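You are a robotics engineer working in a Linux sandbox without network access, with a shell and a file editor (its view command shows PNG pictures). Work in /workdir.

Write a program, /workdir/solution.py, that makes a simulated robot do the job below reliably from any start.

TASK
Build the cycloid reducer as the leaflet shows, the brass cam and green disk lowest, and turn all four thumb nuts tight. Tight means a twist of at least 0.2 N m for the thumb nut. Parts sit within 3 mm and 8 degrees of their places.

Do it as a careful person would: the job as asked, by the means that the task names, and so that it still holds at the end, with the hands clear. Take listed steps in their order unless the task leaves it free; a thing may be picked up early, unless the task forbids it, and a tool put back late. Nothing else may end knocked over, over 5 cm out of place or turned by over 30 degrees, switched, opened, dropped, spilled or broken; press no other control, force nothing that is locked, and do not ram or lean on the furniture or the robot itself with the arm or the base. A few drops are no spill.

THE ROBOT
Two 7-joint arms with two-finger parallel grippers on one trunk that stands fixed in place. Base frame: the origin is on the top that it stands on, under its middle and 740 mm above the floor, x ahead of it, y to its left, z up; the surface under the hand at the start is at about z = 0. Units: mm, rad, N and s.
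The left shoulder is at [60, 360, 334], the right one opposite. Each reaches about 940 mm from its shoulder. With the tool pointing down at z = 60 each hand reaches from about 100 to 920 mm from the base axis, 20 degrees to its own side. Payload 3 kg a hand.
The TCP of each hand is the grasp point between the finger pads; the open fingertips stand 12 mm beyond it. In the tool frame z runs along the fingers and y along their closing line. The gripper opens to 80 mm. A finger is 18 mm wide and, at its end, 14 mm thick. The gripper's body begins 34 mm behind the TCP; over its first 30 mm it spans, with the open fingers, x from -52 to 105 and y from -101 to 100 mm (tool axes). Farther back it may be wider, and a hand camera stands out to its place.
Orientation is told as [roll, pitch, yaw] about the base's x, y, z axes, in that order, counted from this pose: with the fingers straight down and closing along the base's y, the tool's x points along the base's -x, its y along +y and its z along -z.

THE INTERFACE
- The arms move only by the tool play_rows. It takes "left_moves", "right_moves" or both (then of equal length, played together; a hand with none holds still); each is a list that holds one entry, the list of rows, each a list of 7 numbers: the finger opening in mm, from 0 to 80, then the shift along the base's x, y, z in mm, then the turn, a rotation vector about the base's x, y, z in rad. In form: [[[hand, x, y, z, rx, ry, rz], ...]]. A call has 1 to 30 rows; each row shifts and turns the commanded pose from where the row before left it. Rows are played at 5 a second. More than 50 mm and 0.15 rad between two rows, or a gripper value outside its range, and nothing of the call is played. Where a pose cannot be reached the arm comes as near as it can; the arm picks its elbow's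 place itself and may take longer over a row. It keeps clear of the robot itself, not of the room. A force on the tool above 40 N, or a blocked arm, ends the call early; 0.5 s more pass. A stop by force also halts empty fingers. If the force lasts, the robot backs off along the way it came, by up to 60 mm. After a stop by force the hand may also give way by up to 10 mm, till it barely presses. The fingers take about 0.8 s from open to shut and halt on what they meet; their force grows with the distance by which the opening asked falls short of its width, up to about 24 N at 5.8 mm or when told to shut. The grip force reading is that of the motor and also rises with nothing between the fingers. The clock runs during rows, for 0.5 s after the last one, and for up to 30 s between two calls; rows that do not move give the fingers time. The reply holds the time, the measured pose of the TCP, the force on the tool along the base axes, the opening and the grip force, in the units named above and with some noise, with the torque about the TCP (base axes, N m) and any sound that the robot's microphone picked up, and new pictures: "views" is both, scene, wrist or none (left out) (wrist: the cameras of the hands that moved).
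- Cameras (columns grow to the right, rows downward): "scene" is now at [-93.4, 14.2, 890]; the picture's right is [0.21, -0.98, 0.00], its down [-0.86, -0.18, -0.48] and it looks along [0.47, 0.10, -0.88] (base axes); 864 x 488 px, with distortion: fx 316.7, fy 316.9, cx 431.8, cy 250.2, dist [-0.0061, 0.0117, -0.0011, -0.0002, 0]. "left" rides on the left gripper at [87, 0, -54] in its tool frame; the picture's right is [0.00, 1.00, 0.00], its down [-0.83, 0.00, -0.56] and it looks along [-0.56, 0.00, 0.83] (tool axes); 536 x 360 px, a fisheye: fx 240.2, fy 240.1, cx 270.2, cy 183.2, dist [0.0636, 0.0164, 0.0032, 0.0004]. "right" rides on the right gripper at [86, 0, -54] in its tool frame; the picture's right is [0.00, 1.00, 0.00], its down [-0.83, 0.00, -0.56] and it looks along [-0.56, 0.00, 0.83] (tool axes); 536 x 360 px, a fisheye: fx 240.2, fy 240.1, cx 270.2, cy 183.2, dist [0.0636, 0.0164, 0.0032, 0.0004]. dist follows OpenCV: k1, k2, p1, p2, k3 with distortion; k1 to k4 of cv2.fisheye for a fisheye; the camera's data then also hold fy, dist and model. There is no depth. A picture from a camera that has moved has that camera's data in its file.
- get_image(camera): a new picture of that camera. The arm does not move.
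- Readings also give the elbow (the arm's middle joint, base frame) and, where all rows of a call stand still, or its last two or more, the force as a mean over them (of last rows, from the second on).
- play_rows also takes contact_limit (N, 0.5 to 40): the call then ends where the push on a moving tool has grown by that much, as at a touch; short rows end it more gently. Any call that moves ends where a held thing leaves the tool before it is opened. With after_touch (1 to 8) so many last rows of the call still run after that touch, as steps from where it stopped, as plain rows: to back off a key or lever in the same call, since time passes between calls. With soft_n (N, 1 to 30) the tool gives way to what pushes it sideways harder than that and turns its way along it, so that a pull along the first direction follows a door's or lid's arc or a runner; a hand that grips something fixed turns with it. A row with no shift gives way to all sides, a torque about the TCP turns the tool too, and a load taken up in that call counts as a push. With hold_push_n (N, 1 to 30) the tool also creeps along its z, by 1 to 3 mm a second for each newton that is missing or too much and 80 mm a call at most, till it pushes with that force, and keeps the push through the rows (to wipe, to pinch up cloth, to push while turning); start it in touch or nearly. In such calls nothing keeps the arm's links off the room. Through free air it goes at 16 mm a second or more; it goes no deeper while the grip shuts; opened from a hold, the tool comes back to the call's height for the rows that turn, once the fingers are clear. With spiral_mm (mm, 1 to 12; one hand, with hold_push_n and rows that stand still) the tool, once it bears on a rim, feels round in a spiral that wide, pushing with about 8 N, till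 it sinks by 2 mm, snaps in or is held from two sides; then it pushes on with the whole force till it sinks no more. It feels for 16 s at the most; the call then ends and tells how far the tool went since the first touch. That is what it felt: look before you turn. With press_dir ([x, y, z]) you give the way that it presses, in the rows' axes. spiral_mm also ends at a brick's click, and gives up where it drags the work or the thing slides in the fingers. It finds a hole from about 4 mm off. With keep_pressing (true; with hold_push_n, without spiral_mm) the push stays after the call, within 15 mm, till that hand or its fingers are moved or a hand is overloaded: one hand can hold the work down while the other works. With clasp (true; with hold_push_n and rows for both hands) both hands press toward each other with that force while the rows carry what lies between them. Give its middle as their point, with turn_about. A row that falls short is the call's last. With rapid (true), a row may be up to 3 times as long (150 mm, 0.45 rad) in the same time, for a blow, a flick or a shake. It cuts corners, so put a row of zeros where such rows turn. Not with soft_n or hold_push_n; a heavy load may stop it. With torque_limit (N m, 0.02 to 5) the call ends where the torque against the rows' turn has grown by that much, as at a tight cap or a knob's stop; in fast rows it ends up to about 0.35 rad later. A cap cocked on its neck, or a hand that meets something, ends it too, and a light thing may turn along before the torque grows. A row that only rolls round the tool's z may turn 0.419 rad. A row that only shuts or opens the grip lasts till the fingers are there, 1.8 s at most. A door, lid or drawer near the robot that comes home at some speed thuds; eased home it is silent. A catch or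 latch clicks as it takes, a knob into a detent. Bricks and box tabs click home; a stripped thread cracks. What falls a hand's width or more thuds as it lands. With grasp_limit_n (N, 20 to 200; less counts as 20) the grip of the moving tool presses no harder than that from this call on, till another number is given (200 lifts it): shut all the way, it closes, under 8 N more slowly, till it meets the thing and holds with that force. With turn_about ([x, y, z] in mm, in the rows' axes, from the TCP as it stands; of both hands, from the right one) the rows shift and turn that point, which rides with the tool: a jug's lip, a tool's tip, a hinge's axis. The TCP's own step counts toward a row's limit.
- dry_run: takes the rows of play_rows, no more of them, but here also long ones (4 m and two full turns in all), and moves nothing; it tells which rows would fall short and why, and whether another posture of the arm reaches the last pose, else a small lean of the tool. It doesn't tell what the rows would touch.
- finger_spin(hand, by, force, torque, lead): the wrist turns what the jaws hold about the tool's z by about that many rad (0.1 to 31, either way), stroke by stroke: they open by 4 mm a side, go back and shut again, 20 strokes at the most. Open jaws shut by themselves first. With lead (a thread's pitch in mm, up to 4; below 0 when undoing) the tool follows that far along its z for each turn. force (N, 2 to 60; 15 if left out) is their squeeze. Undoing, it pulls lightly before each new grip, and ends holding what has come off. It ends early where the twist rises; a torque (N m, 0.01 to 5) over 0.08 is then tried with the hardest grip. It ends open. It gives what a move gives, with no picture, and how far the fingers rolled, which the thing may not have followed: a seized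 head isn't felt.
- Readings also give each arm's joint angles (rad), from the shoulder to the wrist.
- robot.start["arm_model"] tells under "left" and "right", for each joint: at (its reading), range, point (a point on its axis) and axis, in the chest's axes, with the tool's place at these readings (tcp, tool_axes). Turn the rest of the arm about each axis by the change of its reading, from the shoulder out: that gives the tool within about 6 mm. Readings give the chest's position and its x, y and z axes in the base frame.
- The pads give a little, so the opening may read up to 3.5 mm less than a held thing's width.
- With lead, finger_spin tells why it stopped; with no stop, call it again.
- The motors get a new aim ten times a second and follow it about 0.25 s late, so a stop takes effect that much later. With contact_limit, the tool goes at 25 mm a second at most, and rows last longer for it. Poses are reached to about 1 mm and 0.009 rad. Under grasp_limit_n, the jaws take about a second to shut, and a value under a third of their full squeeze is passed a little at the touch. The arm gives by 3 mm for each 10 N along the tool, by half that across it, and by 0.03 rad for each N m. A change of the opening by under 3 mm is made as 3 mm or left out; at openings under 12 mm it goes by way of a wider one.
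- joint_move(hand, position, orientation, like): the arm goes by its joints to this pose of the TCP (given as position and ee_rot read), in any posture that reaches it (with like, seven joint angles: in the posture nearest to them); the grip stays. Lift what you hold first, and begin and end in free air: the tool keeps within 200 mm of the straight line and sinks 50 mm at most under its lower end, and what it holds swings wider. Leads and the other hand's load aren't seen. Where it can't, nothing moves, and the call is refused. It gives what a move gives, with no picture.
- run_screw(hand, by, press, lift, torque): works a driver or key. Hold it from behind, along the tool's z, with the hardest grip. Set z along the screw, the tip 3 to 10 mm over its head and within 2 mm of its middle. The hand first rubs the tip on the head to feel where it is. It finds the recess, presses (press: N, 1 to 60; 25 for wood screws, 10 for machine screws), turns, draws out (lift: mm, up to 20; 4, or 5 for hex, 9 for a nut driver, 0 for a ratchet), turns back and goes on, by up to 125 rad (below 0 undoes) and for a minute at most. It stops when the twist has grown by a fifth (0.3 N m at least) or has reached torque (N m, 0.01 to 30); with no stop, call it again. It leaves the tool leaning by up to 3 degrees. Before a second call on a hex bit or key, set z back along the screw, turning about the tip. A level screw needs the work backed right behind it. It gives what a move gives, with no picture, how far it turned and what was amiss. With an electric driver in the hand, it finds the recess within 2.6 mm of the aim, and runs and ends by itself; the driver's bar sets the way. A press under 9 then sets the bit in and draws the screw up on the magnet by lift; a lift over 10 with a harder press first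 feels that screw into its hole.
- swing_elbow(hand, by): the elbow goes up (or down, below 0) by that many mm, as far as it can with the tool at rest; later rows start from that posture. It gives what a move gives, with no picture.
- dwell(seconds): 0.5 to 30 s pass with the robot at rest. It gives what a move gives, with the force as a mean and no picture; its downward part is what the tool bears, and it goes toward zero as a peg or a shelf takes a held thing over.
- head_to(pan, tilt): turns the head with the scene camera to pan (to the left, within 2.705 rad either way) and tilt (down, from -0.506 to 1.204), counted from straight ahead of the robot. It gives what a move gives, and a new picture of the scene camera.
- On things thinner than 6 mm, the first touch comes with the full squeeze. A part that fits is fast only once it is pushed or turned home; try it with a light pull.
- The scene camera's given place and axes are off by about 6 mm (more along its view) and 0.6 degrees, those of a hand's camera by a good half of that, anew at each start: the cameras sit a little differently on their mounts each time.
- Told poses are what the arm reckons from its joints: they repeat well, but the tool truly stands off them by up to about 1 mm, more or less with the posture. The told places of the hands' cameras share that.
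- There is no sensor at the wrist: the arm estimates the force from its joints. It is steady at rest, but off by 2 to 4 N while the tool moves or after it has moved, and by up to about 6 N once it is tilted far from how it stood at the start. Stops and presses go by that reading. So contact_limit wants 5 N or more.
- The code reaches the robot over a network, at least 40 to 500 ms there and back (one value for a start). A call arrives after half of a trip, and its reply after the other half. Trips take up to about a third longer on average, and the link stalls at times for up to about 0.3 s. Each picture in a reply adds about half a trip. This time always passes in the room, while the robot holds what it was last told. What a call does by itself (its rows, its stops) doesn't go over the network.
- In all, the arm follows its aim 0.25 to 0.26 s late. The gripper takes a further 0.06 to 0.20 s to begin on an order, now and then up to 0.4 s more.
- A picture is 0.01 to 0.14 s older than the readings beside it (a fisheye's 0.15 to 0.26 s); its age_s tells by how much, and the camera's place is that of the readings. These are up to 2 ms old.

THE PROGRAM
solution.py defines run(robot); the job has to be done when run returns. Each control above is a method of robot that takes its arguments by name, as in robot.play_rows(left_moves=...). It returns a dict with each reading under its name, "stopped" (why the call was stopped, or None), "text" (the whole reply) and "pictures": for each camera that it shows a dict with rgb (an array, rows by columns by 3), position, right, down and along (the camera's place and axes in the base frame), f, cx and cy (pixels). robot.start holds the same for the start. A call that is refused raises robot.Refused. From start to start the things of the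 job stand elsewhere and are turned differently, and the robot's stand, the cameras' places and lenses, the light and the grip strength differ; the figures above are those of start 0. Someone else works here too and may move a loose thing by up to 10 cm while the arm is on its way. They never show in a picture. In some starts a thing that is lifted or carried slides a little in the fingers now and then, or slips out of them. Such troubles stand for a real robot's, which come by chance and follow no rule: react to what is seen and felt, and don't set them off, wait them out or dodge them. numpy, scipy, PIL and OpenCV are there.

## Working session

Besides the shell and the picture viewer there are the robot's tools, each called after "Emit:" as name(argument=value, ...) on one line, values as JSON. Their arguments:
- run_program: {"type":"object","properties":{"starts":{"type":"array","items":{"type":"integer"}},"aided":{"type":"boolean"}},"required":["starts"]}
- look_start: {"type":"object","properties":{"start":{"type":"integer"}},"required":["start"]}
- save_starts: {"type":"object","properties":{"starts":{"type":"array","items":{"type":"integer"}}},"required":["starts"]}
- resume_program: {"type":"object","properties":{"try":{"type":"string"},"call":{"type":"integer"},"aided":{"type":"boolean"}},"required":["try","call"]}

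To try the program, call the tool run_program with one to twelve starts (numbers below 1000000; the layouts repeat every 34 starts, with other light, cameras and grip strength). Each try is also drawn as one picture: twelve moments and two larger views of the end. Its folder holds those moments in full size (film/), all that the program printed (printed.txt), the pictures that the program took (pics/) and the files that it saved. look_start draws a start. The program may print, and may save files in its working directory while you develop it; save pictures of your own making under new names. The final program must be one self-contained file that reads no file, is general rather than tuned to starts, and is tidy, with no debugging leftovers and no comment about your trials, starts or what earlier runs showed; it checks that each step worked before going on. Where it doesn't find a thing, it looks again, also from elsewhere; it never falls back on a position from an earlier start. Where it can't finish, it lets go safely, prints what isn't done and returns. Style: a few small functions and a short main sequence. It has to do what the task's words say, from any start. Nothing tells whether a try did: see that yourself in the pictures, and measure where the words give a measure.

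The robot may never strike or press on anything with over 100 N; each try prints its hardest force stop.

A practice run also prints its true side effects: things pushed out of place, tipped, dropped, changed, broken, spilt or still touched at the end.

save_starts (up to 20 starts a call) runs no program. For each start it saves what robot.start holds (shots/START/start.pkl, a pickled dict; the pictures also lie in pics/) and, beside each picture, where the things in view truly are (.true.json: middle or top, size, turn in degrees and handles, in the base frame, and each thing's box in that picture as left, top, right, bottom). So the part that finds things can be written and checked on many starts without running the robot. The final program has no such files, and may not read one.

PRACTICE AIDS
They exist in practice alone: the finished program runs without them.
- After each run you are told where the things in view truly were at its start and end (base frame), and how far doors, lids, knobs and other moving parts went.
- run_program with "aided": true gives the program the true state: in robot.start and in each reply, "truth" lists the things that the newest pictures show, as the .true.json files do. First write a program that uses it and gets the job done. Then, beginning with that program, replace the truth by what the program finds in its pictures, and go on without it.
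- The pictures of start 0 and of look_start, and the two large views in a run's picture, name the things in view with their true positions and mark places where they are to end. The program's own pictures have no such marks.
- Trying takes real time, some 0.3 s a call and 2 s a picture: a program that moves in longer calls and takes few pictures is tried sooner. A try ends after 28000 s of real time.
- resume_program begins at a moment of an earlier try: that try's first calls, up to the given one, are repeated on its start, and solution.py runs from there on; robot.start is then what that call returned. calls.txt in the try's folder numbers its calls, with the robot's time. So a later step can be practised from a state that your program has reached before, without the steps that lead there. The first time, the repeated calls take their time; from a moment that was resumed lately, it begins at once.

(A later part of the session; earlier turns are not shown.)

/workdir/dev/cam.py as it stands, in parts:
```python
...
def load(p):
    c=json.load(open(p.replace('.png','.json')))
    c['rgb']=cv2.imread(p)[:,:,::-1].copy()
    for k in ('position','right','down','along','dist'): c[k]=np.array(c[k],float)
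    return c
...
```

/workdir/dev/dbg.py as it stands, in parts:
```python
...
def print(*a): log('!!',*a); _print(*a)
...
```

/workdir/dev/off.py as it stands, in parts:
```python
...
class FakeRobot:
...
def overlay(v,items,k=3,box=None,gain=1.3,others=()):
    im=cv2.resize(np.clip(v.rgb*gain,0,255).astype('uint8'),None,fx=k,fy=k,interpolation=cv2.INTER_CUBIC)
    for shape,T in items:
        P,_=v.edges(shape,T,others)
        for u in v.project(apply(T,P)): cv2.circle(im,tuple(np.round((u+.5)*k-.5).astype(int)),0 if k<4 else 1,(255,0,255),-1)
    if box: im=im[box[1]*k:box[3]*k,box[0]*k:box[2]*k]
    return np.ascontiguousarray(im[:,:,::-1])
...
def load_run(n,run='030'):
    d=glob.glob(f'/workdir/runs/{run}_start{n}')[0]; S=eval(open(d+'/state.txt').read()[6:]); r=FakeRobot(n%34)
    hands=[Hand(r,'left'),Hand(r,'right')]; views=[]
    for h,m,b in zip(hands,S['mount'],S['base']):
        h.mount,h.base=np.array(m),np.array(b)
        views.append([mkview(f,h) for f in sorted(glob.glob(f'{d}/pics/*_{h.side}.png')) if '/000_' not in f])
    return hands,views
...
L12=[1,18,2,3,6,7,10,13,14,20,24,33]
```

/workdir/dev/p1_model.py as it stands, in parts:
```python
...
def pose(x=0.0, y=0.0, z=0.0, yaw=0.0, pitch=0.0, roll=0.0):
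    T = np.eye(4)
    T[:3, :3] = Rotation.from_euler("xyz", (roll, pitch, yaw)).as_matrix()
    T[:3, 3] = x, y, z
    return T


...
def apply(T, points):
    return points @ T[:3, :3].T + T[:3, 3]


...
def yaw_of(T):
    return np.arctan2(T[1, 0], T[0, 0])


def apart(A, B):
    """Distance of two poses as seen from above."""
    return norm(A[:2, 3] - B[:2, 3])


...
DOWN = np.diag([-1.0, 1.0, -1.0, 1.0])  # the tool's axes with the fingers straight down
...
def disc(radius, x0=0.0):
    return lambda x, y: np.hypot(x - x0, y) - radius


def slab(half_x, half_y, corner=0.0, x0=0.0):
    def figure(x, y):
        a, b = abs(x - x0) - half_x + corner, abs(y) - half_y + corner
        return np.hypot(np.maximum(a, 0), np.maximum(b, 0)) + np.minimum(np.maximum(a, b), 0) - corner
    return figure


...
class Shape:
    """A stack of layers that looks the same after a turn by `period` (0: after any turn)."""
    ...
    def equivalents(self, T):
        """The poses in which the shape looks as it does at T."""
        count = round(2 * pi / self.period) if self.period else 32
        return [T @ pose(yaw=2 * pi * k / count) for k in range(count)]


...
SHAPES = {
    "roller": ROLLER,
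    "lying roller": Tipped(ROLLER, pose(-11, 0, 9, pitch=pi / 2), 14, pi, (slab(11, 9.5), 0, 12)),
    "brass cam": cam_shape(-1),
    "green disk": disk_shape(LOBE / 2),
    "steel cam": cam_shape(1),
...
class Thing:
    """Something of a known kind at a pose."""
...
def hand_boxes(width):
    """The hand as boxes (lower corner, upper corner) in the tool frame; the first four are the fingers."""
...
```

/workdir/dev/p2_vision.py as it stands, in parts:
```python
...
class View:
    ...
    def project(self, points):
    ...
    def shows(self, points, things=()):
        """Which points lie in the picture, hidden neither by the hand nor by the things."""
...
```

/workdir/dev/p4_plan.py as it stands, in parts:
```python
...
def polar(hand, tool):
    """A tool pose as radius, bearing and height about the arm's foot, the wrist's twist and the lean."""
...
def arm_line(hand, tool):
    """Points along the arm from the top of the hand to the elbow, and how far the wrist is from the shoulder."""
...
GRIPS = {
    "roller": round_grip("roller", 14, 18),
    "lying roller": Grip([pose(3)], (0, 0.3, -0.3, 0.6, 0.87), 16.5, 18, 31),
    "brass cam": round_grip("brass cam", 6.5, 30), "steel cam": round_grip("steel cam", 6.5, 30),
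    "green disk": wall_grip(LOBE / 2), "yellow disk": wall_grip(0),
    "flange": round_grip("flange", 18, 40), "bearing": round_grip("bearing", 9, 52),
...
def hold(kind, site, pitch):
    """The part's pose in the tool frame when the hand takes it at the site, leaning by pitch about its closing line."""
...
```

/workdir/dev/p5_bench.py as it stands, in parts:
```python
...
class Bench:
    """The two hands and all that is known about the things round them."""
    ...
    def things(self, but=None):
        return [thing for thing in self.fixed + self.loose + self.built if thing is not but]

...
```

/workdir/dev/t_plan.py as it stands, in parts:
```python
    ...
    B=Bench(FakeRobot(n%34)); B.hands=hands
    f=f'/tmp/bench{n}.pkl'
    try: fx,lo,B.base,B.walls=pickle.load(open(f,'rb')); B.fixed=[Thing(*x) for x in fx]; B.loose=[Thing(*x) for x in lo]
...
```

```bash
cd /workdir; cat /tmp/plan_a.txt /tmp/plan_b.txt; ls runs/032_start0; f=$(find runs/032_start0 -name log.txt); grep -v "pic " $f | sed -n '16,60p' | cut -c1-200; echo ...; grep -v "pic " $f | grep -n -A200 "BRASS" | head -75 | cut -c1-220
```

```text
L 18 base [ 260.26 -199.3     0.  ] missing {'nut': 1} 25 s
    rolR6/0.7 rolR5/0.5 rolR5/0.2 rolR12/0.9 rolR9/0.5 rolR9/0.7 rolR10/0.7 [roller r152 NONE [ 141.43 -231.87]] braL8 [green disk r215 NONE [  82.23 -146.  ]] steL8/0.3 [yellow disk r223 stage r 1] flaR5/0.5 [bearing r130 NONE [ 174.17 -297.84]] covL3 nutR3/0.3 nutR4/0.5 nutR5/0.5 53 s
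L 2 base [ 308.77 -149.85   -0.  ] missing {} 24 s
    rolL5/0.4 rolL4 rolL2 rolL2 rolL6/0.5 rolL5/0.2 rolR8/0.7 rolR5/0.3 braL10/0.3 [green disk r206 stage r 1] [steel cam r350 stage r 12] yelL7 flaL1 beaR7/0.3 covL3 nutR1 nutR3/0.3 nutR3/0.3 nutR6/0.5 64 s
L 3 base [310.68 150.66   0.  ] missing {} 22 s
    rolL4/0.5 rolR2 rolR2 rolR1 rolR3 rolR3 rolL5/0.3 rolR5/0.3 braR13/0.2 greR12 steR10/0.5 [yellow disk r152 NONE [106.31 504.74]] flaR1 beaR5 covL4 nutR3/0.2 nutL4/0.5 nutR1 nutL7/0.5 75 s
L 6 base [310.32  50.79   0.  ] missing {} 30 s
    lyiL9/0.6 rolL4/0.5 rolR10/0.5 rolR3/0.3 rolR3 rolL3 rolL3 rolR3 braR8/0.3 greL7 steR7 [yellow disk r186 NONE [215.37 462.88]] flaL1 beaR9/0.5 covL3 nutR1 nutL1 nutR1 nutR2 74 s
L 7 base [ 310.07 -150.39   -0.  ] missing {} 25 s
    rolL4/0.4 rolL3/0.3 rolL3 rolR9/0.9 rolR6/0.3 rolR5/0.2 rolR5/0.3 rolR7/0.5 braL11/0.5 greL9 steL7 yelL7 flaL2 beaR7/0.3 covL3 nutL3 nutR1 nutR3/0.2 nutR3/0.3 57 s
L 10 base [259.2    1.07   0.  ] missing {} 25 s
    rolR5/0.4 rolL1 rolL3/0.3 rolR1 rolR3 [lying roller r129 stage l 4] [roller r340 NONE [145.64 -30.78]] [roller r353 NONE [124.46  13.2 ]] braR7 greR7 steR7 [yellow disk r175 NONE [167.83 497.46]] flaL2 beaR7/0.3 covL3 nutL3/0.3 nutL1 nutR14/0.9 nutR6/0.7 88 s
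L 13 base [ 308.98 -149.98    0.  ] missing {} 25 s
    rolR6/0.7 rolL4/0.2 rolR2 rolL3/0.2 rolR3 rolL3/0.2 rolR5/0.2 [lying roller r112 NONE [ 164.79 -400.88]] braR9/0.2 [green disk r246 NONE [  84.75 -115.32]] steL6 yelR9 flaR3/0.2 beaR7/0.2 covL3 nutR2 nutR3/0.2 nutR3/0.3 nutR6/0.5 60 s
L 14 base [309.62 -48.1    0.01] missing {} 21 s
    rolR4/0.4 rolL1 rolR2 rolL3/0.3 rolL4/0.2 rolL6/0.2 rolR4/0.2 rolR4/0.3 braL9/0.5 greR7 steL9/0.2 yelR7 flaR1 beaR5 covR3 nutR1 nutR13/0.9 nutR1 nutR5/0.7 65 s
L 20 base [ 310.3  -150.65    0.  ] missing {} 22 s
    rolL5/0.4 rolL3/0.2 rolR3/0.3 rolR5/0.5 rolR3 rolR11/0.7 rolR5/0.2 [lying roller r171 stage l 5] braL7 [green disk r183 stage r 1] steL6 yelL7 flaR3/0.3 beaL8/0.4 covL3 nutR1 nutR4/0.5 nutR3/0.3 nutR6/0.5 53 s
L 24 base [309.01 150.87  -0.  ] missing {} 25 s
    rolR6/0.4 rolR4/0.4 rolR2 rolR2 rolR3 rolR4/0.3 rolR3 rolL6/0.3 braR13/0.2 greR7 steL9/0.3 [yellow disk r215 NONE [157.8  551.57]] flaR1 beaL8/0.3 covL4/0.3 nutR1 nutR1 nutR1 nutL4/0.2 70 s
L 33 base [260.83 -99.18   0.  ] missing {} 24 s
    rolL1 rolL8 rolL4/0.3 rolL5/0.3 rolL3 rolL3 rolR4/0.2 rolR6/0.3 braR10/0.2 [green disk r234 stage r 1] steL13/0.3 [yellow disk r191 NONE [ 27.44 171.86]] flaL3/0.3 beaL6 covL3 nutR1 nutR3/0.2 nutR4/0.5 nutR6/0.7 62 s
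calls.txt
film
film.png
log.txt
pics
printed.txt
solution.py
    fit confirm<discover roller 0.72 [ 0.2 -0.1  0.   0.   0.   0. ] at [ 481.7 -258.2    0. ]
    fit confirm<discover roller 0.78 [-0.  -0.6  0.   0.   0.   0. ] at [ 174.  -188.2    0. ]
    fit confirm<discover roller 0.74 [-0.2 -0.6 -0.  -0.  -0.  -0. ] at [473.8 -74.7  -0. ]
    fit confirm<discover roller 0.71 [-0.2 -0.1 -0.  -0.   0.  -0. ] at [139.3 149.8  -0. ]
    fit confirm<discover roller 0.61 [-0.2  0.6  0.   0.   0.   0. ] at [ 513.3   68.     0. ]
    fit confirm<discover roller 0.71 [-0.1  0.2  0.   0.  -0.  -0. ] at [ 202.4   66.1    0. ]
    fit confirm<discover roller 0.55 [-0.1 -0.3 -0.   0.  -0.   0. ] at [379.9 249.6  -0. ]
    fit confirm<discover roller 0.74 [ 0.3  0.2  0.  -0.  -0.  -0. ] at [ 186.3  185.1    0. ]
  < survey cpu 26
  > install ROLLER call 65
    joint_move left [0.674, -0.431, 0.03, 2.674, 0.016, 1.098, 1.012] None
    joint_move right [-0.14, -0.442, 0.119, 2.264, 0.051, 1.321, -0.045] None
  > grasp left roller [379.9 249.6  -0. ] polar [338.8 -18.8  22.7 -60.  -24.9   6.7] call 71
    fit confirm<grasp roller 0.91 [ 0.3  0.2  0.   0.  -0.  -0. ] at [380.7 248.5  -0. ]
    fit confirm<grasp roller 0.87 [ 0.8 -0.1  0.   0.  -0.  -0. ] at [ 380.7  248.7    0. ]
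    feel_to [ 0.1 -0.1 -0.7  0.  -0.   0. ] l [ 381.7  249.9   22. ] F [ 0.1 -1.1 -1.2] w 31.6 q3 -0.738 
    grip  l [ 381.7  249.9   22. ] F [ 0.1 -1.  -1. ] w 17.0 q3 -0.74 
    fit inspect roller 0.85 [-0.8  0.  -0.3 -0.1 -0.3 -0.1] at [ 9.  -0.1 20.5]
    fit inspect roller 0.84 [ 0.6 -0.1 -0.1  0.   0.5 -0. ] at [ 8.5 -0.3 20.8]
    fit true_seat BASE 0.62 [-0.2 -0.9  0.1 -0.2 -0.1  0.4] at [309.8 148.7  -0.1]
    feel_to [-0.5  0.4 18.3  0.1  0.2  0.1] l [ 310.9   93.9  120.8] F [-0.1 -2.   1. ] w 17.0 q3 -0.707 l changed by as much as was asked; the commanded pose now lies on the row's line, as far along 
    press_in  l [ 310.2   94.4  100.2] F [-0.3 -2.9  0.3] w 17.0 q3 -0.668  2 (left hand): it sank and bears again, or is held from two sides; the commanded pose is now the measured one
    best_of check_seat roller [0]/9
    fit check_seat roller 0.92 [ 0.6  0.   0.4 -0.1 -0.5 -0.3] at [ 309.6   92.5   78.4]
  > install ROLLER call 91
    joint_move left [1.004, -0.407, -0.365, 2.677, 0.349, 1.005, -2.08] None
  > grasp right roller [ 186.3  185.1    0. ] polar [559.1  77.   21.9 -99.5 -11.7  -8.3] call 97
    fit confirm<grasp roller 0.06 [-0.4 -0.2 -0.   0.  -0.   0. ] at [ 182.9  188.6    0. ]
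!! Trying again: the roller is gone.
    joint_move right [0.904, 0.07, 0.487, 2.229, -0.361, 0.744, 1.248] None
    reaches NO travel [ 255.7  170.5  171.3] fall short: row 3, 4, 5, 6, 7, 8, 9, 10, 11, 12, 13, 14, 15, 16, 17, 18, 19, 20, 21, 22 (row 3: the arm would meet the o r [ 184.   184.5  260. ] F [ 1.5  
    reaches NO travel [ 263.3  203.7  167.4] fall short: row 3, 4, 5, 6, 7, 8, 9, 10, 11, 12, 13, 14, 15, 16, 17, 18 (row 3: the arm would meet the other arm; short  r [ 184.   184.5  260. ] F [ 1.5  
    reaches NO travel [ 248.1  137.3  168.4] fall short: row 3, 4, 5, 6, 7, 8, 9, 10, 11, 12, 13, 14, 15, 16, 17, 18, 19, 20, 21, 22 (row 3: the arm would meet the o r [ 184.   184.5  260. ] F [ 1.5  
    reaches NO travel [ 270.5  235.4  156.9] fall short: row 3, 4, 5, 6, 7, 8, 9, 10, 11, 12, 13, 14 (row 3: the arm would meet the other arm; short by 7.0 mm and 0. r [ 184.   184.5  260. ] F [ 1.5  
    fit confirm<discover roller 0.78 [-0.  -0.6 -0.  -0.   0.   0. ] at [247.5 260.3  -0. ]
  > grasp right roller [247.5 260.3  -0. ] polar [648.1  73.3  21.9  39.2 -14.3   1.4] call 115
    fit confirm<grasp roller 0.86 [ 0.6  0.   0.  -0.  -0.  -0. ] at [ 248.1  261.1    0. ]
    fit confirm<grasp roller 0.75 [ 0.1 -0.   0.   0.  -0.  -0. ] at [ 248.   261.2    0. ]
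    feel_to [-0.4 -0.   0.2  0.   0.1  0.2] r [ 246.8  261.5   22.1] F [-0.1  0.4 -0.1] w 31.6 q3 0.182 
    grip  r [ 246.9  261.5   22.1] F [-0.1  0.3 -0.2] w 17.3 q3 0.182 
    fit inspect roller 0.92 [-0.2  0.  -0.3 -0.2 -0.3  0. ] at [-4.2 -0.1 22.1]
    fit inspect roller 0.88 [ 0.1  0.1 -0.1  0.2  0.  -0. ] at [-4.3 -0.  22.2]
    fit true_seat BASE 0.84 [-0.   0.3 -0.3  0.   0.2  0.1] at [310.  149.8  -0.5]
    feel_to [-0.  -0.  -0.1  0.1 -0.  -0.3] r [ 309.6  207.   102. ] F [ 0.6 -0.5 -0.6] w 17.3 q3 0.152 
    best_of check_seat roller [0]/9
...
141:  > install BRASS CAM call 275
142-  > grasp left brass cam [202.2 589.1  -0. ] polar [ 270.3   58.2   17.3   41.9    1.5   28.6] call 278
143-    fit confirm<grasp brass cam 0.95 [-0.5 -0.5 -0.   0.  -0.  -1.9] at [201.4 589.4  -0. ]
144-    fit confirm<grasp brass cam 0.91 [-0.  -0.1 -0.  -0.   0.  -2. ] at [201.4 589.3  -0. ]
145-    feel_to [-0.9 -0.8 -0.5  0.   0.1 -0.1] l [ 201.   588.9   16.8] F [-0.2 -0.9 -0.3] w 43.2 q3 -0.445 
146-    grip  l [ 201.   588.9   16.7] F [-0.3 -1.1 -0.4] w 29.6 q3 -0.445 
147-    fit inspect brass cam 0.94 [ 0.4 -0.  -0.6  0.1  0.3 -0.1] at [-9.2 -0.1 14.7]
148-    best_of inspect brass cam [40]/79
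149-    fit inspect brass cam 0.94 [ 0.1  0.  -0.3  0.2 -0.1 -0.4] at [-9.5 -0.  14.9]
150-    fit inspect brass cam 0.94 [ 0.   0.   0.2  0.  -0.9 -0.4] at [-9.4 -0.  14.7]
151-    best_of inspect brass cam [39]/79
152-    fit inspect brass cam 0.96 [ 0.  -0.1  0.1  0.  -0.3 -0.2] at [-9.4 -0.1 14.7]
153-    fit true_seat BASE 0.76 [ 0.2 -1.  -0.3 -0.1 -0.  -0.2] at [310.2 148.5  -0.4]
154-    feel_to [ 0.2  0.7  0.2 -0.2  0.1 -0.1] l [ 310.4  147.4   95.1] F [ 0.   3.   2.9] w 29.6 q3 0.335 
155-    best_of check_seat brass cam [1]/7
156-    fit check_seat brass cam 0.90 [-0.6  0.7 -2.5 -0.1 -0.1 -0.3] at [ 310.9  146.3   78. ]
157-  > install GREEN DISK call 297
158-    joint_move left [0.534, -0.351, 0.337, 2.601, -0.227, 1.276, -0.621] None
159-  > grasp left green disk [ 351.1  547.5    0. ] polar [373.3  35.1  17.  -18.4   0.   -0. ] call 301
160-    fit confirm<grasp green disk 0.82 [-0.2  0.4 -0.  -0.  -0.  -0. ] at [352.9 547.5  -0. ]
161-    fit confirm<grasp green disk 0.83 [ 0.1 -0.2 -0.  -0.  -0.   0. ] at [353.1 547.4  -0.1]
162-    feel_to [-0.7  0.5  0.3  0.1 -0.2 -0.1] l [ 366.9  574.8   17.2] F [ 0.5 -0.9 -0.5] w 45.6 q3 -0.108 
163-    grip  l [ 366.9  574.8   17.2] F [ 0.4 -0.8 -0.4] w 35.4 q3 -0.106 
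164-    fit inspect green disk 0.64 [-0.6  0.6 -0.6 -0.   0.1 -0.6] at [ -0.  -31.   17.8]
165-    fit inspect green disk 0.77 [-0.2  0.2  0.  -0.2 -0.1  0. ] at [  0.3 -31.1  17.8]
166-    fit true_seat BASE 0.57 [ 0.3 -1.1  0.2 -0.1 -0.1  0. ] at [ 310.3  148.4    0.1]
167-    feel_to [ 0.   0.3  0.5 -0.  -0.  -0. ] l [ 323.6  118.   110.6] F [ 0.3 -1.   0. ] w 35.4 q3 0.096 
168-    best_of check_seat green disk [0]/9
169-    fit check_seat green disk 0.93 [-0.2  0.5 -0.2 -0.5 -0.2 -0.5] at [ 310.7  145.8   77.9]
170-  > install STEEL CAM call 320
171-  > grasp right steel cam [ 477.5  192.2    0. ] polar [692.3  52.9  14.5 106.6   0.   -0. ] call 324
172-    fit confirm<grasp steel cam 0.90 [ 0.5 -0.2  0.  -0.  -0.   2.6] at [ 478.5  193.2    0. ]
173-    fit confirm<grasp steel cam 0.82 [ 0.3 -0.2 -0.   0.   0.   2.5] at [478.2 193.2  -0. ]
174-    feel_to [ 0.5 -0.3  0.6 -0.1  0.1  0.3] r [ 478.7  192.9   15.1] F [ 0.  -0.3  0.5] w 43.2 q3 0.133 
175-    grip  r [ 478.7  193.    15.2] F [-0.2  0.   0.9] w 28.9 q3 0.134 
176-    fit inspect steel cam 0.87 [ 0.1  0.3 -0.3  0.8  0.7 -0.2] at [-0.3  0.  15.5]
177-    best_of inspect steel cam [38]/79
178-    fit inspect steel cam 0.86 [-0.1 -0.1 -0.   0.   0.3  0.3] at [-0.3 -0.1 15.6]
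179-    fit inspect steel cam 0.85 [ 0.1  0.1 -0.1 -0.7 -0.9  0.4] at [-0.4 -0.  15.7]
180-    best_of inspect steel cam [42]/79
181-    fit inspect steel cam 0.84 [ 0.2 -0.  -0.2 -0.2 -0.5  0.1] at [-0.6  0.1 15.9]
182-    fit inspect steel cam 0.92 [ 0.1 -0.1 -0.1 -0.3 -0.3  0.1] at [-0.7  0.1 15.9]
183-    best_of inspect steel cam [40]/79
184-    fit inspect steel cam 0.89 [ 0.2 -0.1 -0.1 -0.2 -0.2 -0. ] at [-0.9  0.1 16. ]
185-    fit true_seat BASE 0.83 [-0.4  0.2  0.1 -0.   0.3  0.1] at [309.6 149.7  -0.1]
186-    feel_to [ 0.   0.1 -0.2  0.2 -0.3 -0. ] r [ 309.7  152.3  102.8] F [ 0.6  0.2  0.5] w 28.9 q3 -0.272 
187-    best_of check_seat steel cam [0]/5
188-    fit check_seat steel cam 0.93 [-0.   0.1 -0.1 -0.7 -0.8 -0.6] at [ 309.9  152.7   86.8]
189-  > install YELLOW DISK call 348
190-    joint_move right [1.112, 0.148, 0.002, 2.07, 0.007, 0.937, 0.346] None
191-  > grasp right yellow disk [244. 390.  -0.] polar [741.9  76.6  17.   36.5   0.   -0. ] call 352
192-    reaches NO travel [ 232.6  361.6  117. ] fall short: row 15 (row 15: the arm would meet the other arm; short by 13.0 mm and 0.087 rad; no clear posture reaches t r [ 311.   151.   259.7] F [ 0.3 -0.8  0.4] w 37.7
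193-!! Trying again: the right hand has no way to its place.
194-  > grasp right yellow disk [244. 390.  -0.] polar [741.9  76.6  17.   36.5   0.   -0. ] call 355
195-    reaches NO travel [ 232.6  361.6  117. ] fall short: row 15 (row 15: the arm would meet the other arm; short by 13.0 mm and 0.087 rad; no clear posture reaches t r [ 311.   151.   259.7] F [ 0.3 -0.8  0.4] w 37.7
196-!! Trying again: the right hand has no way to its place.
197-  > grasp right yellow disk [244. 390.  -0.] polar [741.9  76.6  17.   36.5   0.   -0. ] call 358
198-    reaches NO travel [ 232.6  361.6  117. ] fall short: row 15 (row 15: the arm would meet the other arm; short by 13.0 mm and 0.087 rad; no clear posture reaches t r [ 311.   151.   259.7] F [ 0.3 -0.8  0.4] w 37.7
199-!! Trying again: the right hand has no way to its place.
200-  > grasp right yellow disk [244. 390.  -0.] polar [741.9  76.6  17.   36.5   0.   -0. ] call 361
201-    reaches NO travel [ 232.6  361.6  117. ] fall short: row 15 (row 15: the arm would meet the other arm; short by 13.0 mm and 0.087 rad; no clear posture reaches t r [ 311.   151.   259.7] F [ 0.3 -0.8  0.4] w 37.7
202-!! Trying again: the right hand has no way to its place.
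203-  > grasp right yellow disk [244. 390.  -0.] polar [741.9  76.6  17.   36.5   0.   -0. ] call 364
204-    reaches NO travel [ 232.6  361.6  117. ] fall short: row 15 (row 15: the arm would meet the other arm; short by 13.0 mm and 0.087 rad; no clear posture reaches t r [ 311.   151.   259.7] F [ 0.3 -0.8  0.4] w 37.7
205-!! Trying again: the right hand has no way to its place.
206-  > grasp right yellow disk [244. 390.  -0.] polar [741.9  76.6  17.   36.5   0.   -0. ] call 367
207-    reaches NO travel [ 232.6  361.6  117. ] fall short: row 15 (row 15: the arm would meet the other arm; short by 13.0 mm and 0.087 rad; no clear posture reaches t r [ 311.   151.   259.7] F [ 0.3 -0.8  0.4] w 37.7
208-!! Trying again: the right hand has no way to its place.
209-  > grasp right yellow disk [244. 390.  -0.] polar [741.9  76.6  17.   36.5   0.   -0. ] call 370
210-    reaches NO travel [ 232.6  361.6  117. ] fall short: row 15 (row 15: the arm would meet the other arm; short by 13.0 mm and 0.087 rad; no clear posture reaches t r [ 311.   151.   259.7] F [ 0.3 -0.8  0.4] w 37.7
211-!! Trying again: the right hand has no way to its place.
212-  > grasp right yellow disk [244. 390.  -0.] polar [741.9  76.6  17.   36.5   0.   -0. ] call 373
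213-    reaches NO travel [ 232.6  361.6  117. ] fall short: row 15 (row 15: the arm would meet the other arm; short by 13.0 mm and 0.087 rad; no clear posture reaches t r [ 311.   151.   259.7] F [ 0.3 -0.8  0.4] w 37.7
214-!! Trying again: the right hand has no way to its place.
215-  > grasp right yellow disk [244. 390.  -0.] polar [741.9  76.6  17.   36.5   0.   -0. ] call 376
```

```bash
cd /workdir/dev
cat >> off.py <<'EOF'
def load_bench(n):
    B=Bench(FakeRobot(n%34)); fx,lo,B.base,B.walls=pickle.load(open(f'/tmp/bench{n}.pkl','rb')); B.fixed=[Thing(*x) for x in fx]; B.loose=[Thing(*x) for x in lo]
    for h in B.hands: h.goal=h.home
    return B
EOF
mkdir -p bench; cp /tmp/bench*.pkl bench/; sed -i "s#/tmp/bench{n}#/workdir/dev/bench/bench{n}#" off.py t_plan.py
cat > t_why.py <<'EOF'
from off import *
def why(B,th,h,T,w):
    out={}
    for o in B.things(th):
        if apart(o.pose,T)>450: continue
        P=o.points; bx=hand_boxes(w); loc=apply(inv(T),P)[:,None]; be=np.maximum(bx[:,0]-loc,loc-bx[:,1]); d=(norm(np.maximum(be,0),axis=2)+np.minimum(be.max(2),0)).min(0)
        out[f'{o.kind}/box{d.argmin()}']=d.min()
        t=P[P[:,2]>60]
        if len(t): out[f'{o.kind}/arm']=cKDTree(t).query(arm_line(h,T)[0])[0].min()-70
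    out['table']=((hand_boxes(w)[4:]*T[2,:3]).min(1).sum(1).min()+T[2,3])
    return sorted(out.items(),key=lambda t:t[1])[:3]
for n,xy in [(18,(141,-232)),(18,(174,-298)),(10,(146,-31)),(10,(124,13)),(13,(165,-401))]:
    B=load_bench(n); th=min(B.loose,key=lambda t:norm(t.pose[:2,3]-xy)); print(n,th.kind,th.pose[:3,3],round(np.degrees(yaw_of(th.pose))))
    B.loose=[t for t in B.loose if t is th]
    g=GRIPS[th.kind]; res=[]
    for h,site,p in product(B.hands,g.sites,g.pitches):
        held=hold(th.kind,site,p)
        for E in th.shape.equivalents(th.pose):
            T=E@inv(held); s=arm_line(h,T)[1]; tw=polar(h,T)[3]
            if 200<s<705 and abs(tw)<2.8: res.append((why(B,th,h,T,g.opening),h.side,p,round(np.degrees(yaw_of(T@DOWN))),round(s),round(tw,1)))
    res.sort(key=lambda r:-min(r[0][0][1],(r[4]-243)/3))
    for r in res[:4]: print('   ',[(k,round(float(v))) for k,v in r[0]],*r[1:])
EOF
python3 t_why.py
```

```text
18 roller [ 141.43 -231.87   -0.  ] 0
    [('base/box5', -4), ('arm/box6', -2), ('arm/arm', 7)] left 0 23 521 2.6
    [('base/box5', -5), ('arm/arm', 7), ('arm/box4', 9)] left 0 11 521 2.4
    [('arm/box4', -7), ('base/box5', -3), ('arm/arm', 7)] left 0 0 521 2.2
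    [('mast/box8', -10), ('arm/box4', -3), ('base/box4', -1)] right 0.9 135 228 0.6
18 bearing [ 174.17 -297.84   -0.05] 0
    [('base/box4', -10), ('arm/box4', -8), ('rack/box5', -2)] right 0.9 -45 223 -2.1
    [('base/box4', -14), ('arm/box6', -10), ('rack/box1', 6)] left 0.25 11 592 2.4
    [('base/box4', -14), ('rack/box0', 6), ('arm/box5', 13)] left -0.25 -169 592 -0.8
    [('arm/arm', -15), ('arm/box6', -9), ('base/box8', -7)] left 0 0 590 2.2
10 roller [145.64 -30.78   0.01] 0
    [('mast/box8', -5), ('base/box5', 2), ('mast/arm', 2)] right -0.25 22 255 -1.7
    [('base/box5', -6), ('mast/box4', 11), ('mast/arm', 31)] left 0 34 330 2.7
    [('base/box5', -6), ('mast/box4', 11), ('mast/arm', 46)] right 0 34 274 -1.5
    [('base/box4', -6), ('arm/box8', 2), ('mast/arm', 6)] left 0.9 -90 519 0.6
10 roller [124.46  13.2   -0.  ] 0
    [('mast/box8', -2), ('base/box4', 6), ('mast/arm', 25)] left 0 -34 286 1.6
    [('mast/box8', -2), ('base/box4', 6), ('mast/arm', 23)] right 0 -34 310 -2.8
    [('mast/box8', -2), ('base/box5', 10), ('mast/arm', 25)] left 0 -22 286 1.8
    [('mast/box8', -2), ('base/box5', 10), ('mast/arm', 23)] right 0 -22 310 -2.6
13 lying roller [ 164.79 -400.88   -0.  ] -20
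    [('rack/box5', -1), ('table', 4), ('arm/box6', 7)] right 0.87 -20 249 -0.8
    [('arm/arm', -39), ('arm/box7', -8), ('mast/arm', 7)] left 0 -20 691 1.9
    [('arm/arm', -43), ('arm/box5', -13), ('mast/arm', 5)] left 0 160 688 -1.3
    [('arm/arm', -58), ('mast/arm', -40), ('arm/box4', -21)] left 0.6 160 653 -1.3
```

```bash
cd /workdir/dev
cat > t_mast.py <<'EOF'
from off import *
ims=[]
for n,ks in ((10,((0,3),(1,3),(0,2),(1,4))),):
    hands,vs=load_run(n)
    for s,k in ks:
        v=vs[s][k]; ims.append(overlay(v,[(SHAPES['mast'],pose())]+[(SHAPES['arm'],pose(*h.shoulder)) for h in hands],2))
cv2.imwrite('/workdir/pics/a.png',np.vstack([np.hstack(ims[:2]),np.hstack(ims[2:])]))
EOF
python3 t_mast.py
```

```text
(no output)
```

View /workdir/pics/a.png

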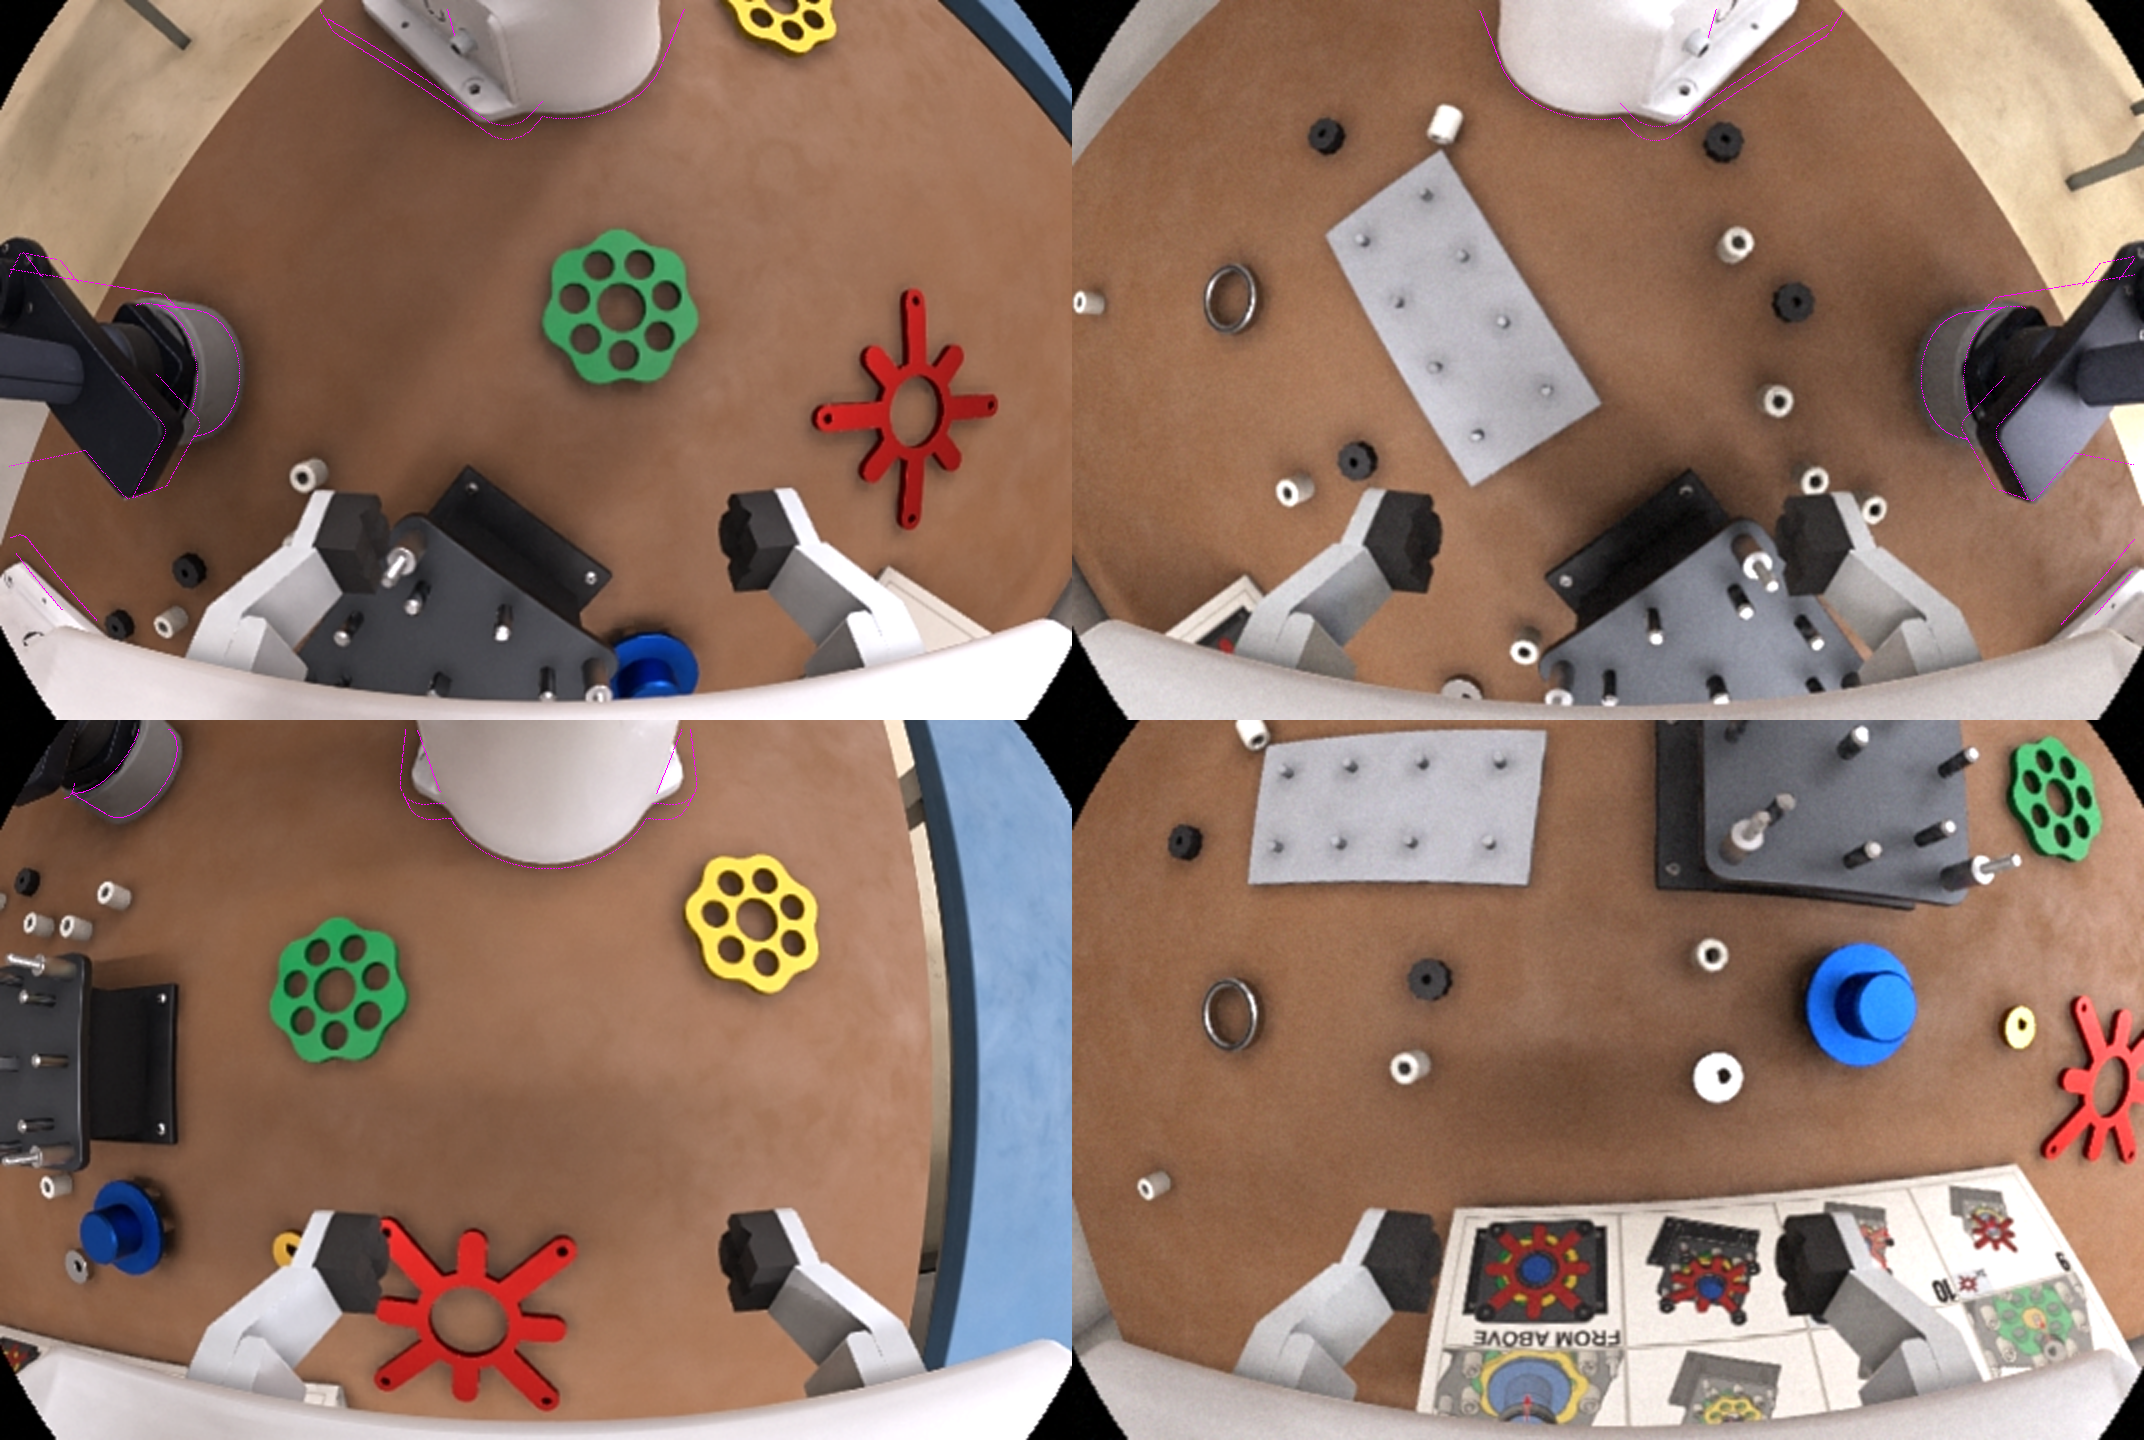

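```bash
cd /workdir/dev
cat > t_mast.py <<'EOF'
from off import *
P=np.array([(0,0,z) for z in range(100,330,20)],float)
c=[]
for n in L12:
    hands,vs=load_run(n)
    for s in (0,1):
        for k,v in enumerate(vs[s]):
            c.append((v.shows(P).sum(),n,s,k,v.pose[:3,3].round()))
c.sort(key=lambda t:-t[0]); print(c[:12])
ims=[]
for _,n,s,k,_ in [c[0],c[1],c[2],c[3]]:
    hands,vs=load_run(n); v=vs[s][k]; im=overlay(v,[],2,gain=2.2)
    for x,y,col in ((0,0,(255,0,255)),(20,0,(0,255,0)),(-20,0,(0,255,255))):
        for u in v.project(P+(x,y,0)): cv2.circle(im,tuple((u*2).astype(int)),2,col,-1)
    ims.append(im)
cv2.imwrite('/workdir/pics/a.png',cv2.resize(np.vstack([np.hstack(ims[:2]),np.hstack(ims[2:])]),None,fx=.75,fy=.75))
EOF
python3 t_mast.py
```

```text
[(np.int64(4), 7, 1, 9, array([ 342., -224.,  222.])), (np.int64(4), 13, 1, 9, array([ 348., -233.,  228.])), (np.int64(4), 20, 1, 9, array([ 339., -226.,  228.])), (np.int64(3), 2, 1, 9, array([ 348., -228.,  232.])), (np.int64(3), 6, 0, 3, array([197., 170., 301.])), (np.int64(3), 10, 0, 3, array([195., 167., 299.])), (np.int64(3), 10, 1, 9, array([305., -87., 222.])), (np.int64(3), 14, 1, 9, array([ 336., -133.,  215.])), (np.int64(3), 20, 0, 7, array([ 389., -101.,  217.])), (np.int64(3), 33, 0, 7, array([339., -48., 220.])), (np.int64(2), 1, 0, 3, array([203., 171., 302.])), (np.int64(2), 1, 0, 7, array([352., 245., 216.]))]
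```

View /workdir/pics/a.png

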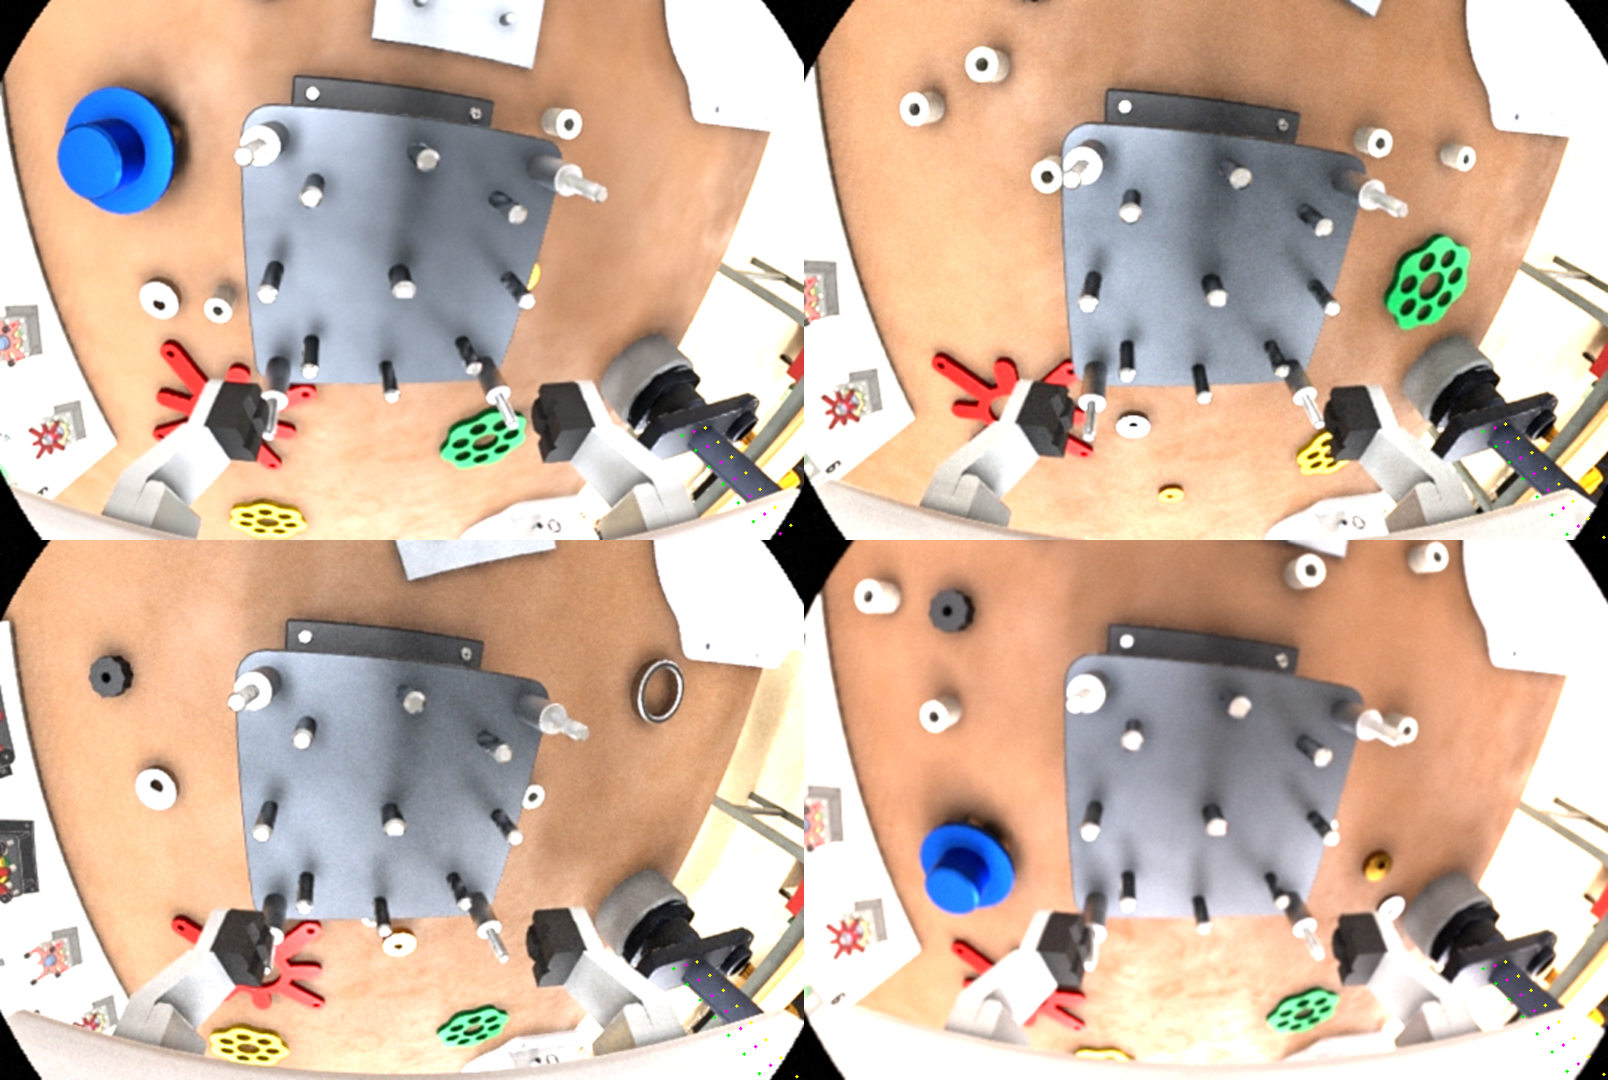

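```bash
cd /workdir; ls runs/027_start0/pics | tail -30 | tr '\n' ' '; grep -n -E "head_to|get_image" runs/02[4-8]*/calls.txt; python3 - <<'EOF'
import cv2,glob,numpy as np
fs=sorted(glob.glob('/workdir/runs/027_start0/film/*'))
print(fs[:3],len(fs))
EOF
```

```text
405_scene.json 405_scene.png 406_left.json 406_left.png 408_right.json 408_right.png 410_right.json 410_right.png 413_right.json 413_right.png 415_right.json 415_right.png 417_right.json 417_right.png 419_right.json 419_right.png 422_right.json 422_right.png 424_right.json 424_right.png 427_right.json 427_right.png 429_right.json 429_right.png 431_right.json 431_right.png 436_right.json 436_right.png 442_right.json 442_right.png runs/027_start0/calls.txt:350:350 786.6 s head_to
runs/027_start0/calls.txt:351:351 786.8 s get_image
['/workdir/runs/027_start0/film/00_627s.png', '/workdir/runs/027_start0/film/01_722s.png', '/workdir/runs/027_start0/film/02_722s.png'] 12
```

```bash
cd /workdir; python3 - <<'EOF'
import cv2,glob,numpy as np
fs=sorted(glob.glob('/workdir/runs/027_start0/film/*'))
a,b=cv2.imread(fs[1]),cv2.imread(fs[-1]); print(a.shape)
cv2.imwrite('pics/a.png',np.hstack([a,b]))
EOF
```

```text
(400, 640, 3)
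```

View /workdir/pics/a.png

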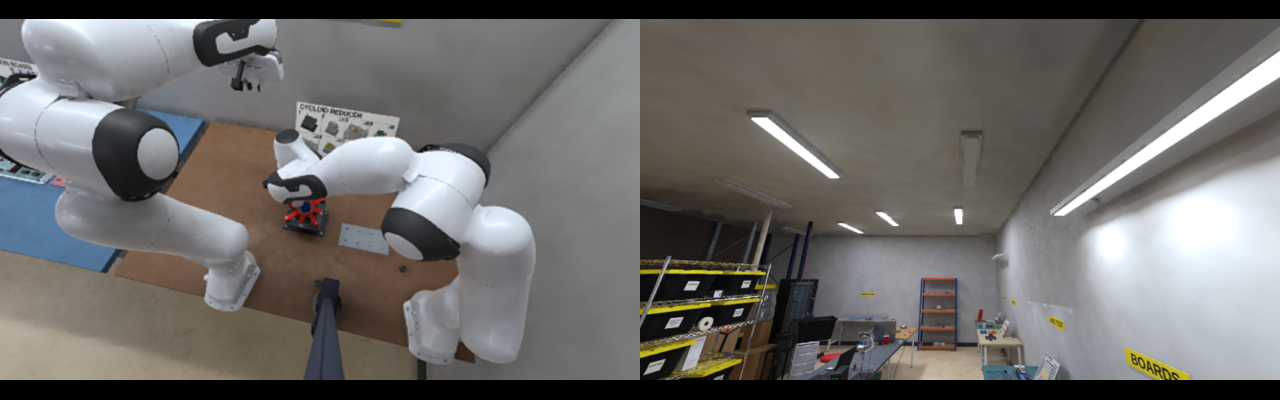

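```bash
cd /workdir/dev
cat > t_mast.py <<'EOF'
from off import *
M=Shape(95,0,(disc(45),0,44),(slab(78,23,3,-7),88,100),(slab(22,14,4,-6),100,250))
ims=[]
for n in (1,18):
    hands,vs=load_run(n); pan=FakeRobot(n).start['head pan, tilt'][0]; print(pan,FakeRobot(n).start['pictures']['scene']['position'])
    for s in (0,1):
        v=vs[s][3]; u=v.project(np.array([0,0,80.])).astype(int); x0=int(np.clip(u[0]-70,0,536-140)); y0=int(np.clip(u[1]-80,0,200))
        ims.append(overlay(v,[(M,pose(yaw=pan))],3,(x0,y0,x0+140,y0+160),gain=2.2))
cv2.imwrite('/workdir/pics/a.png',np.hstack(ims))
EOF
python3 t_mast.py
```

```text
0.504 [-109.5   27.8  881.5]
-0.358 [-101.3  -22.   885.3]
```

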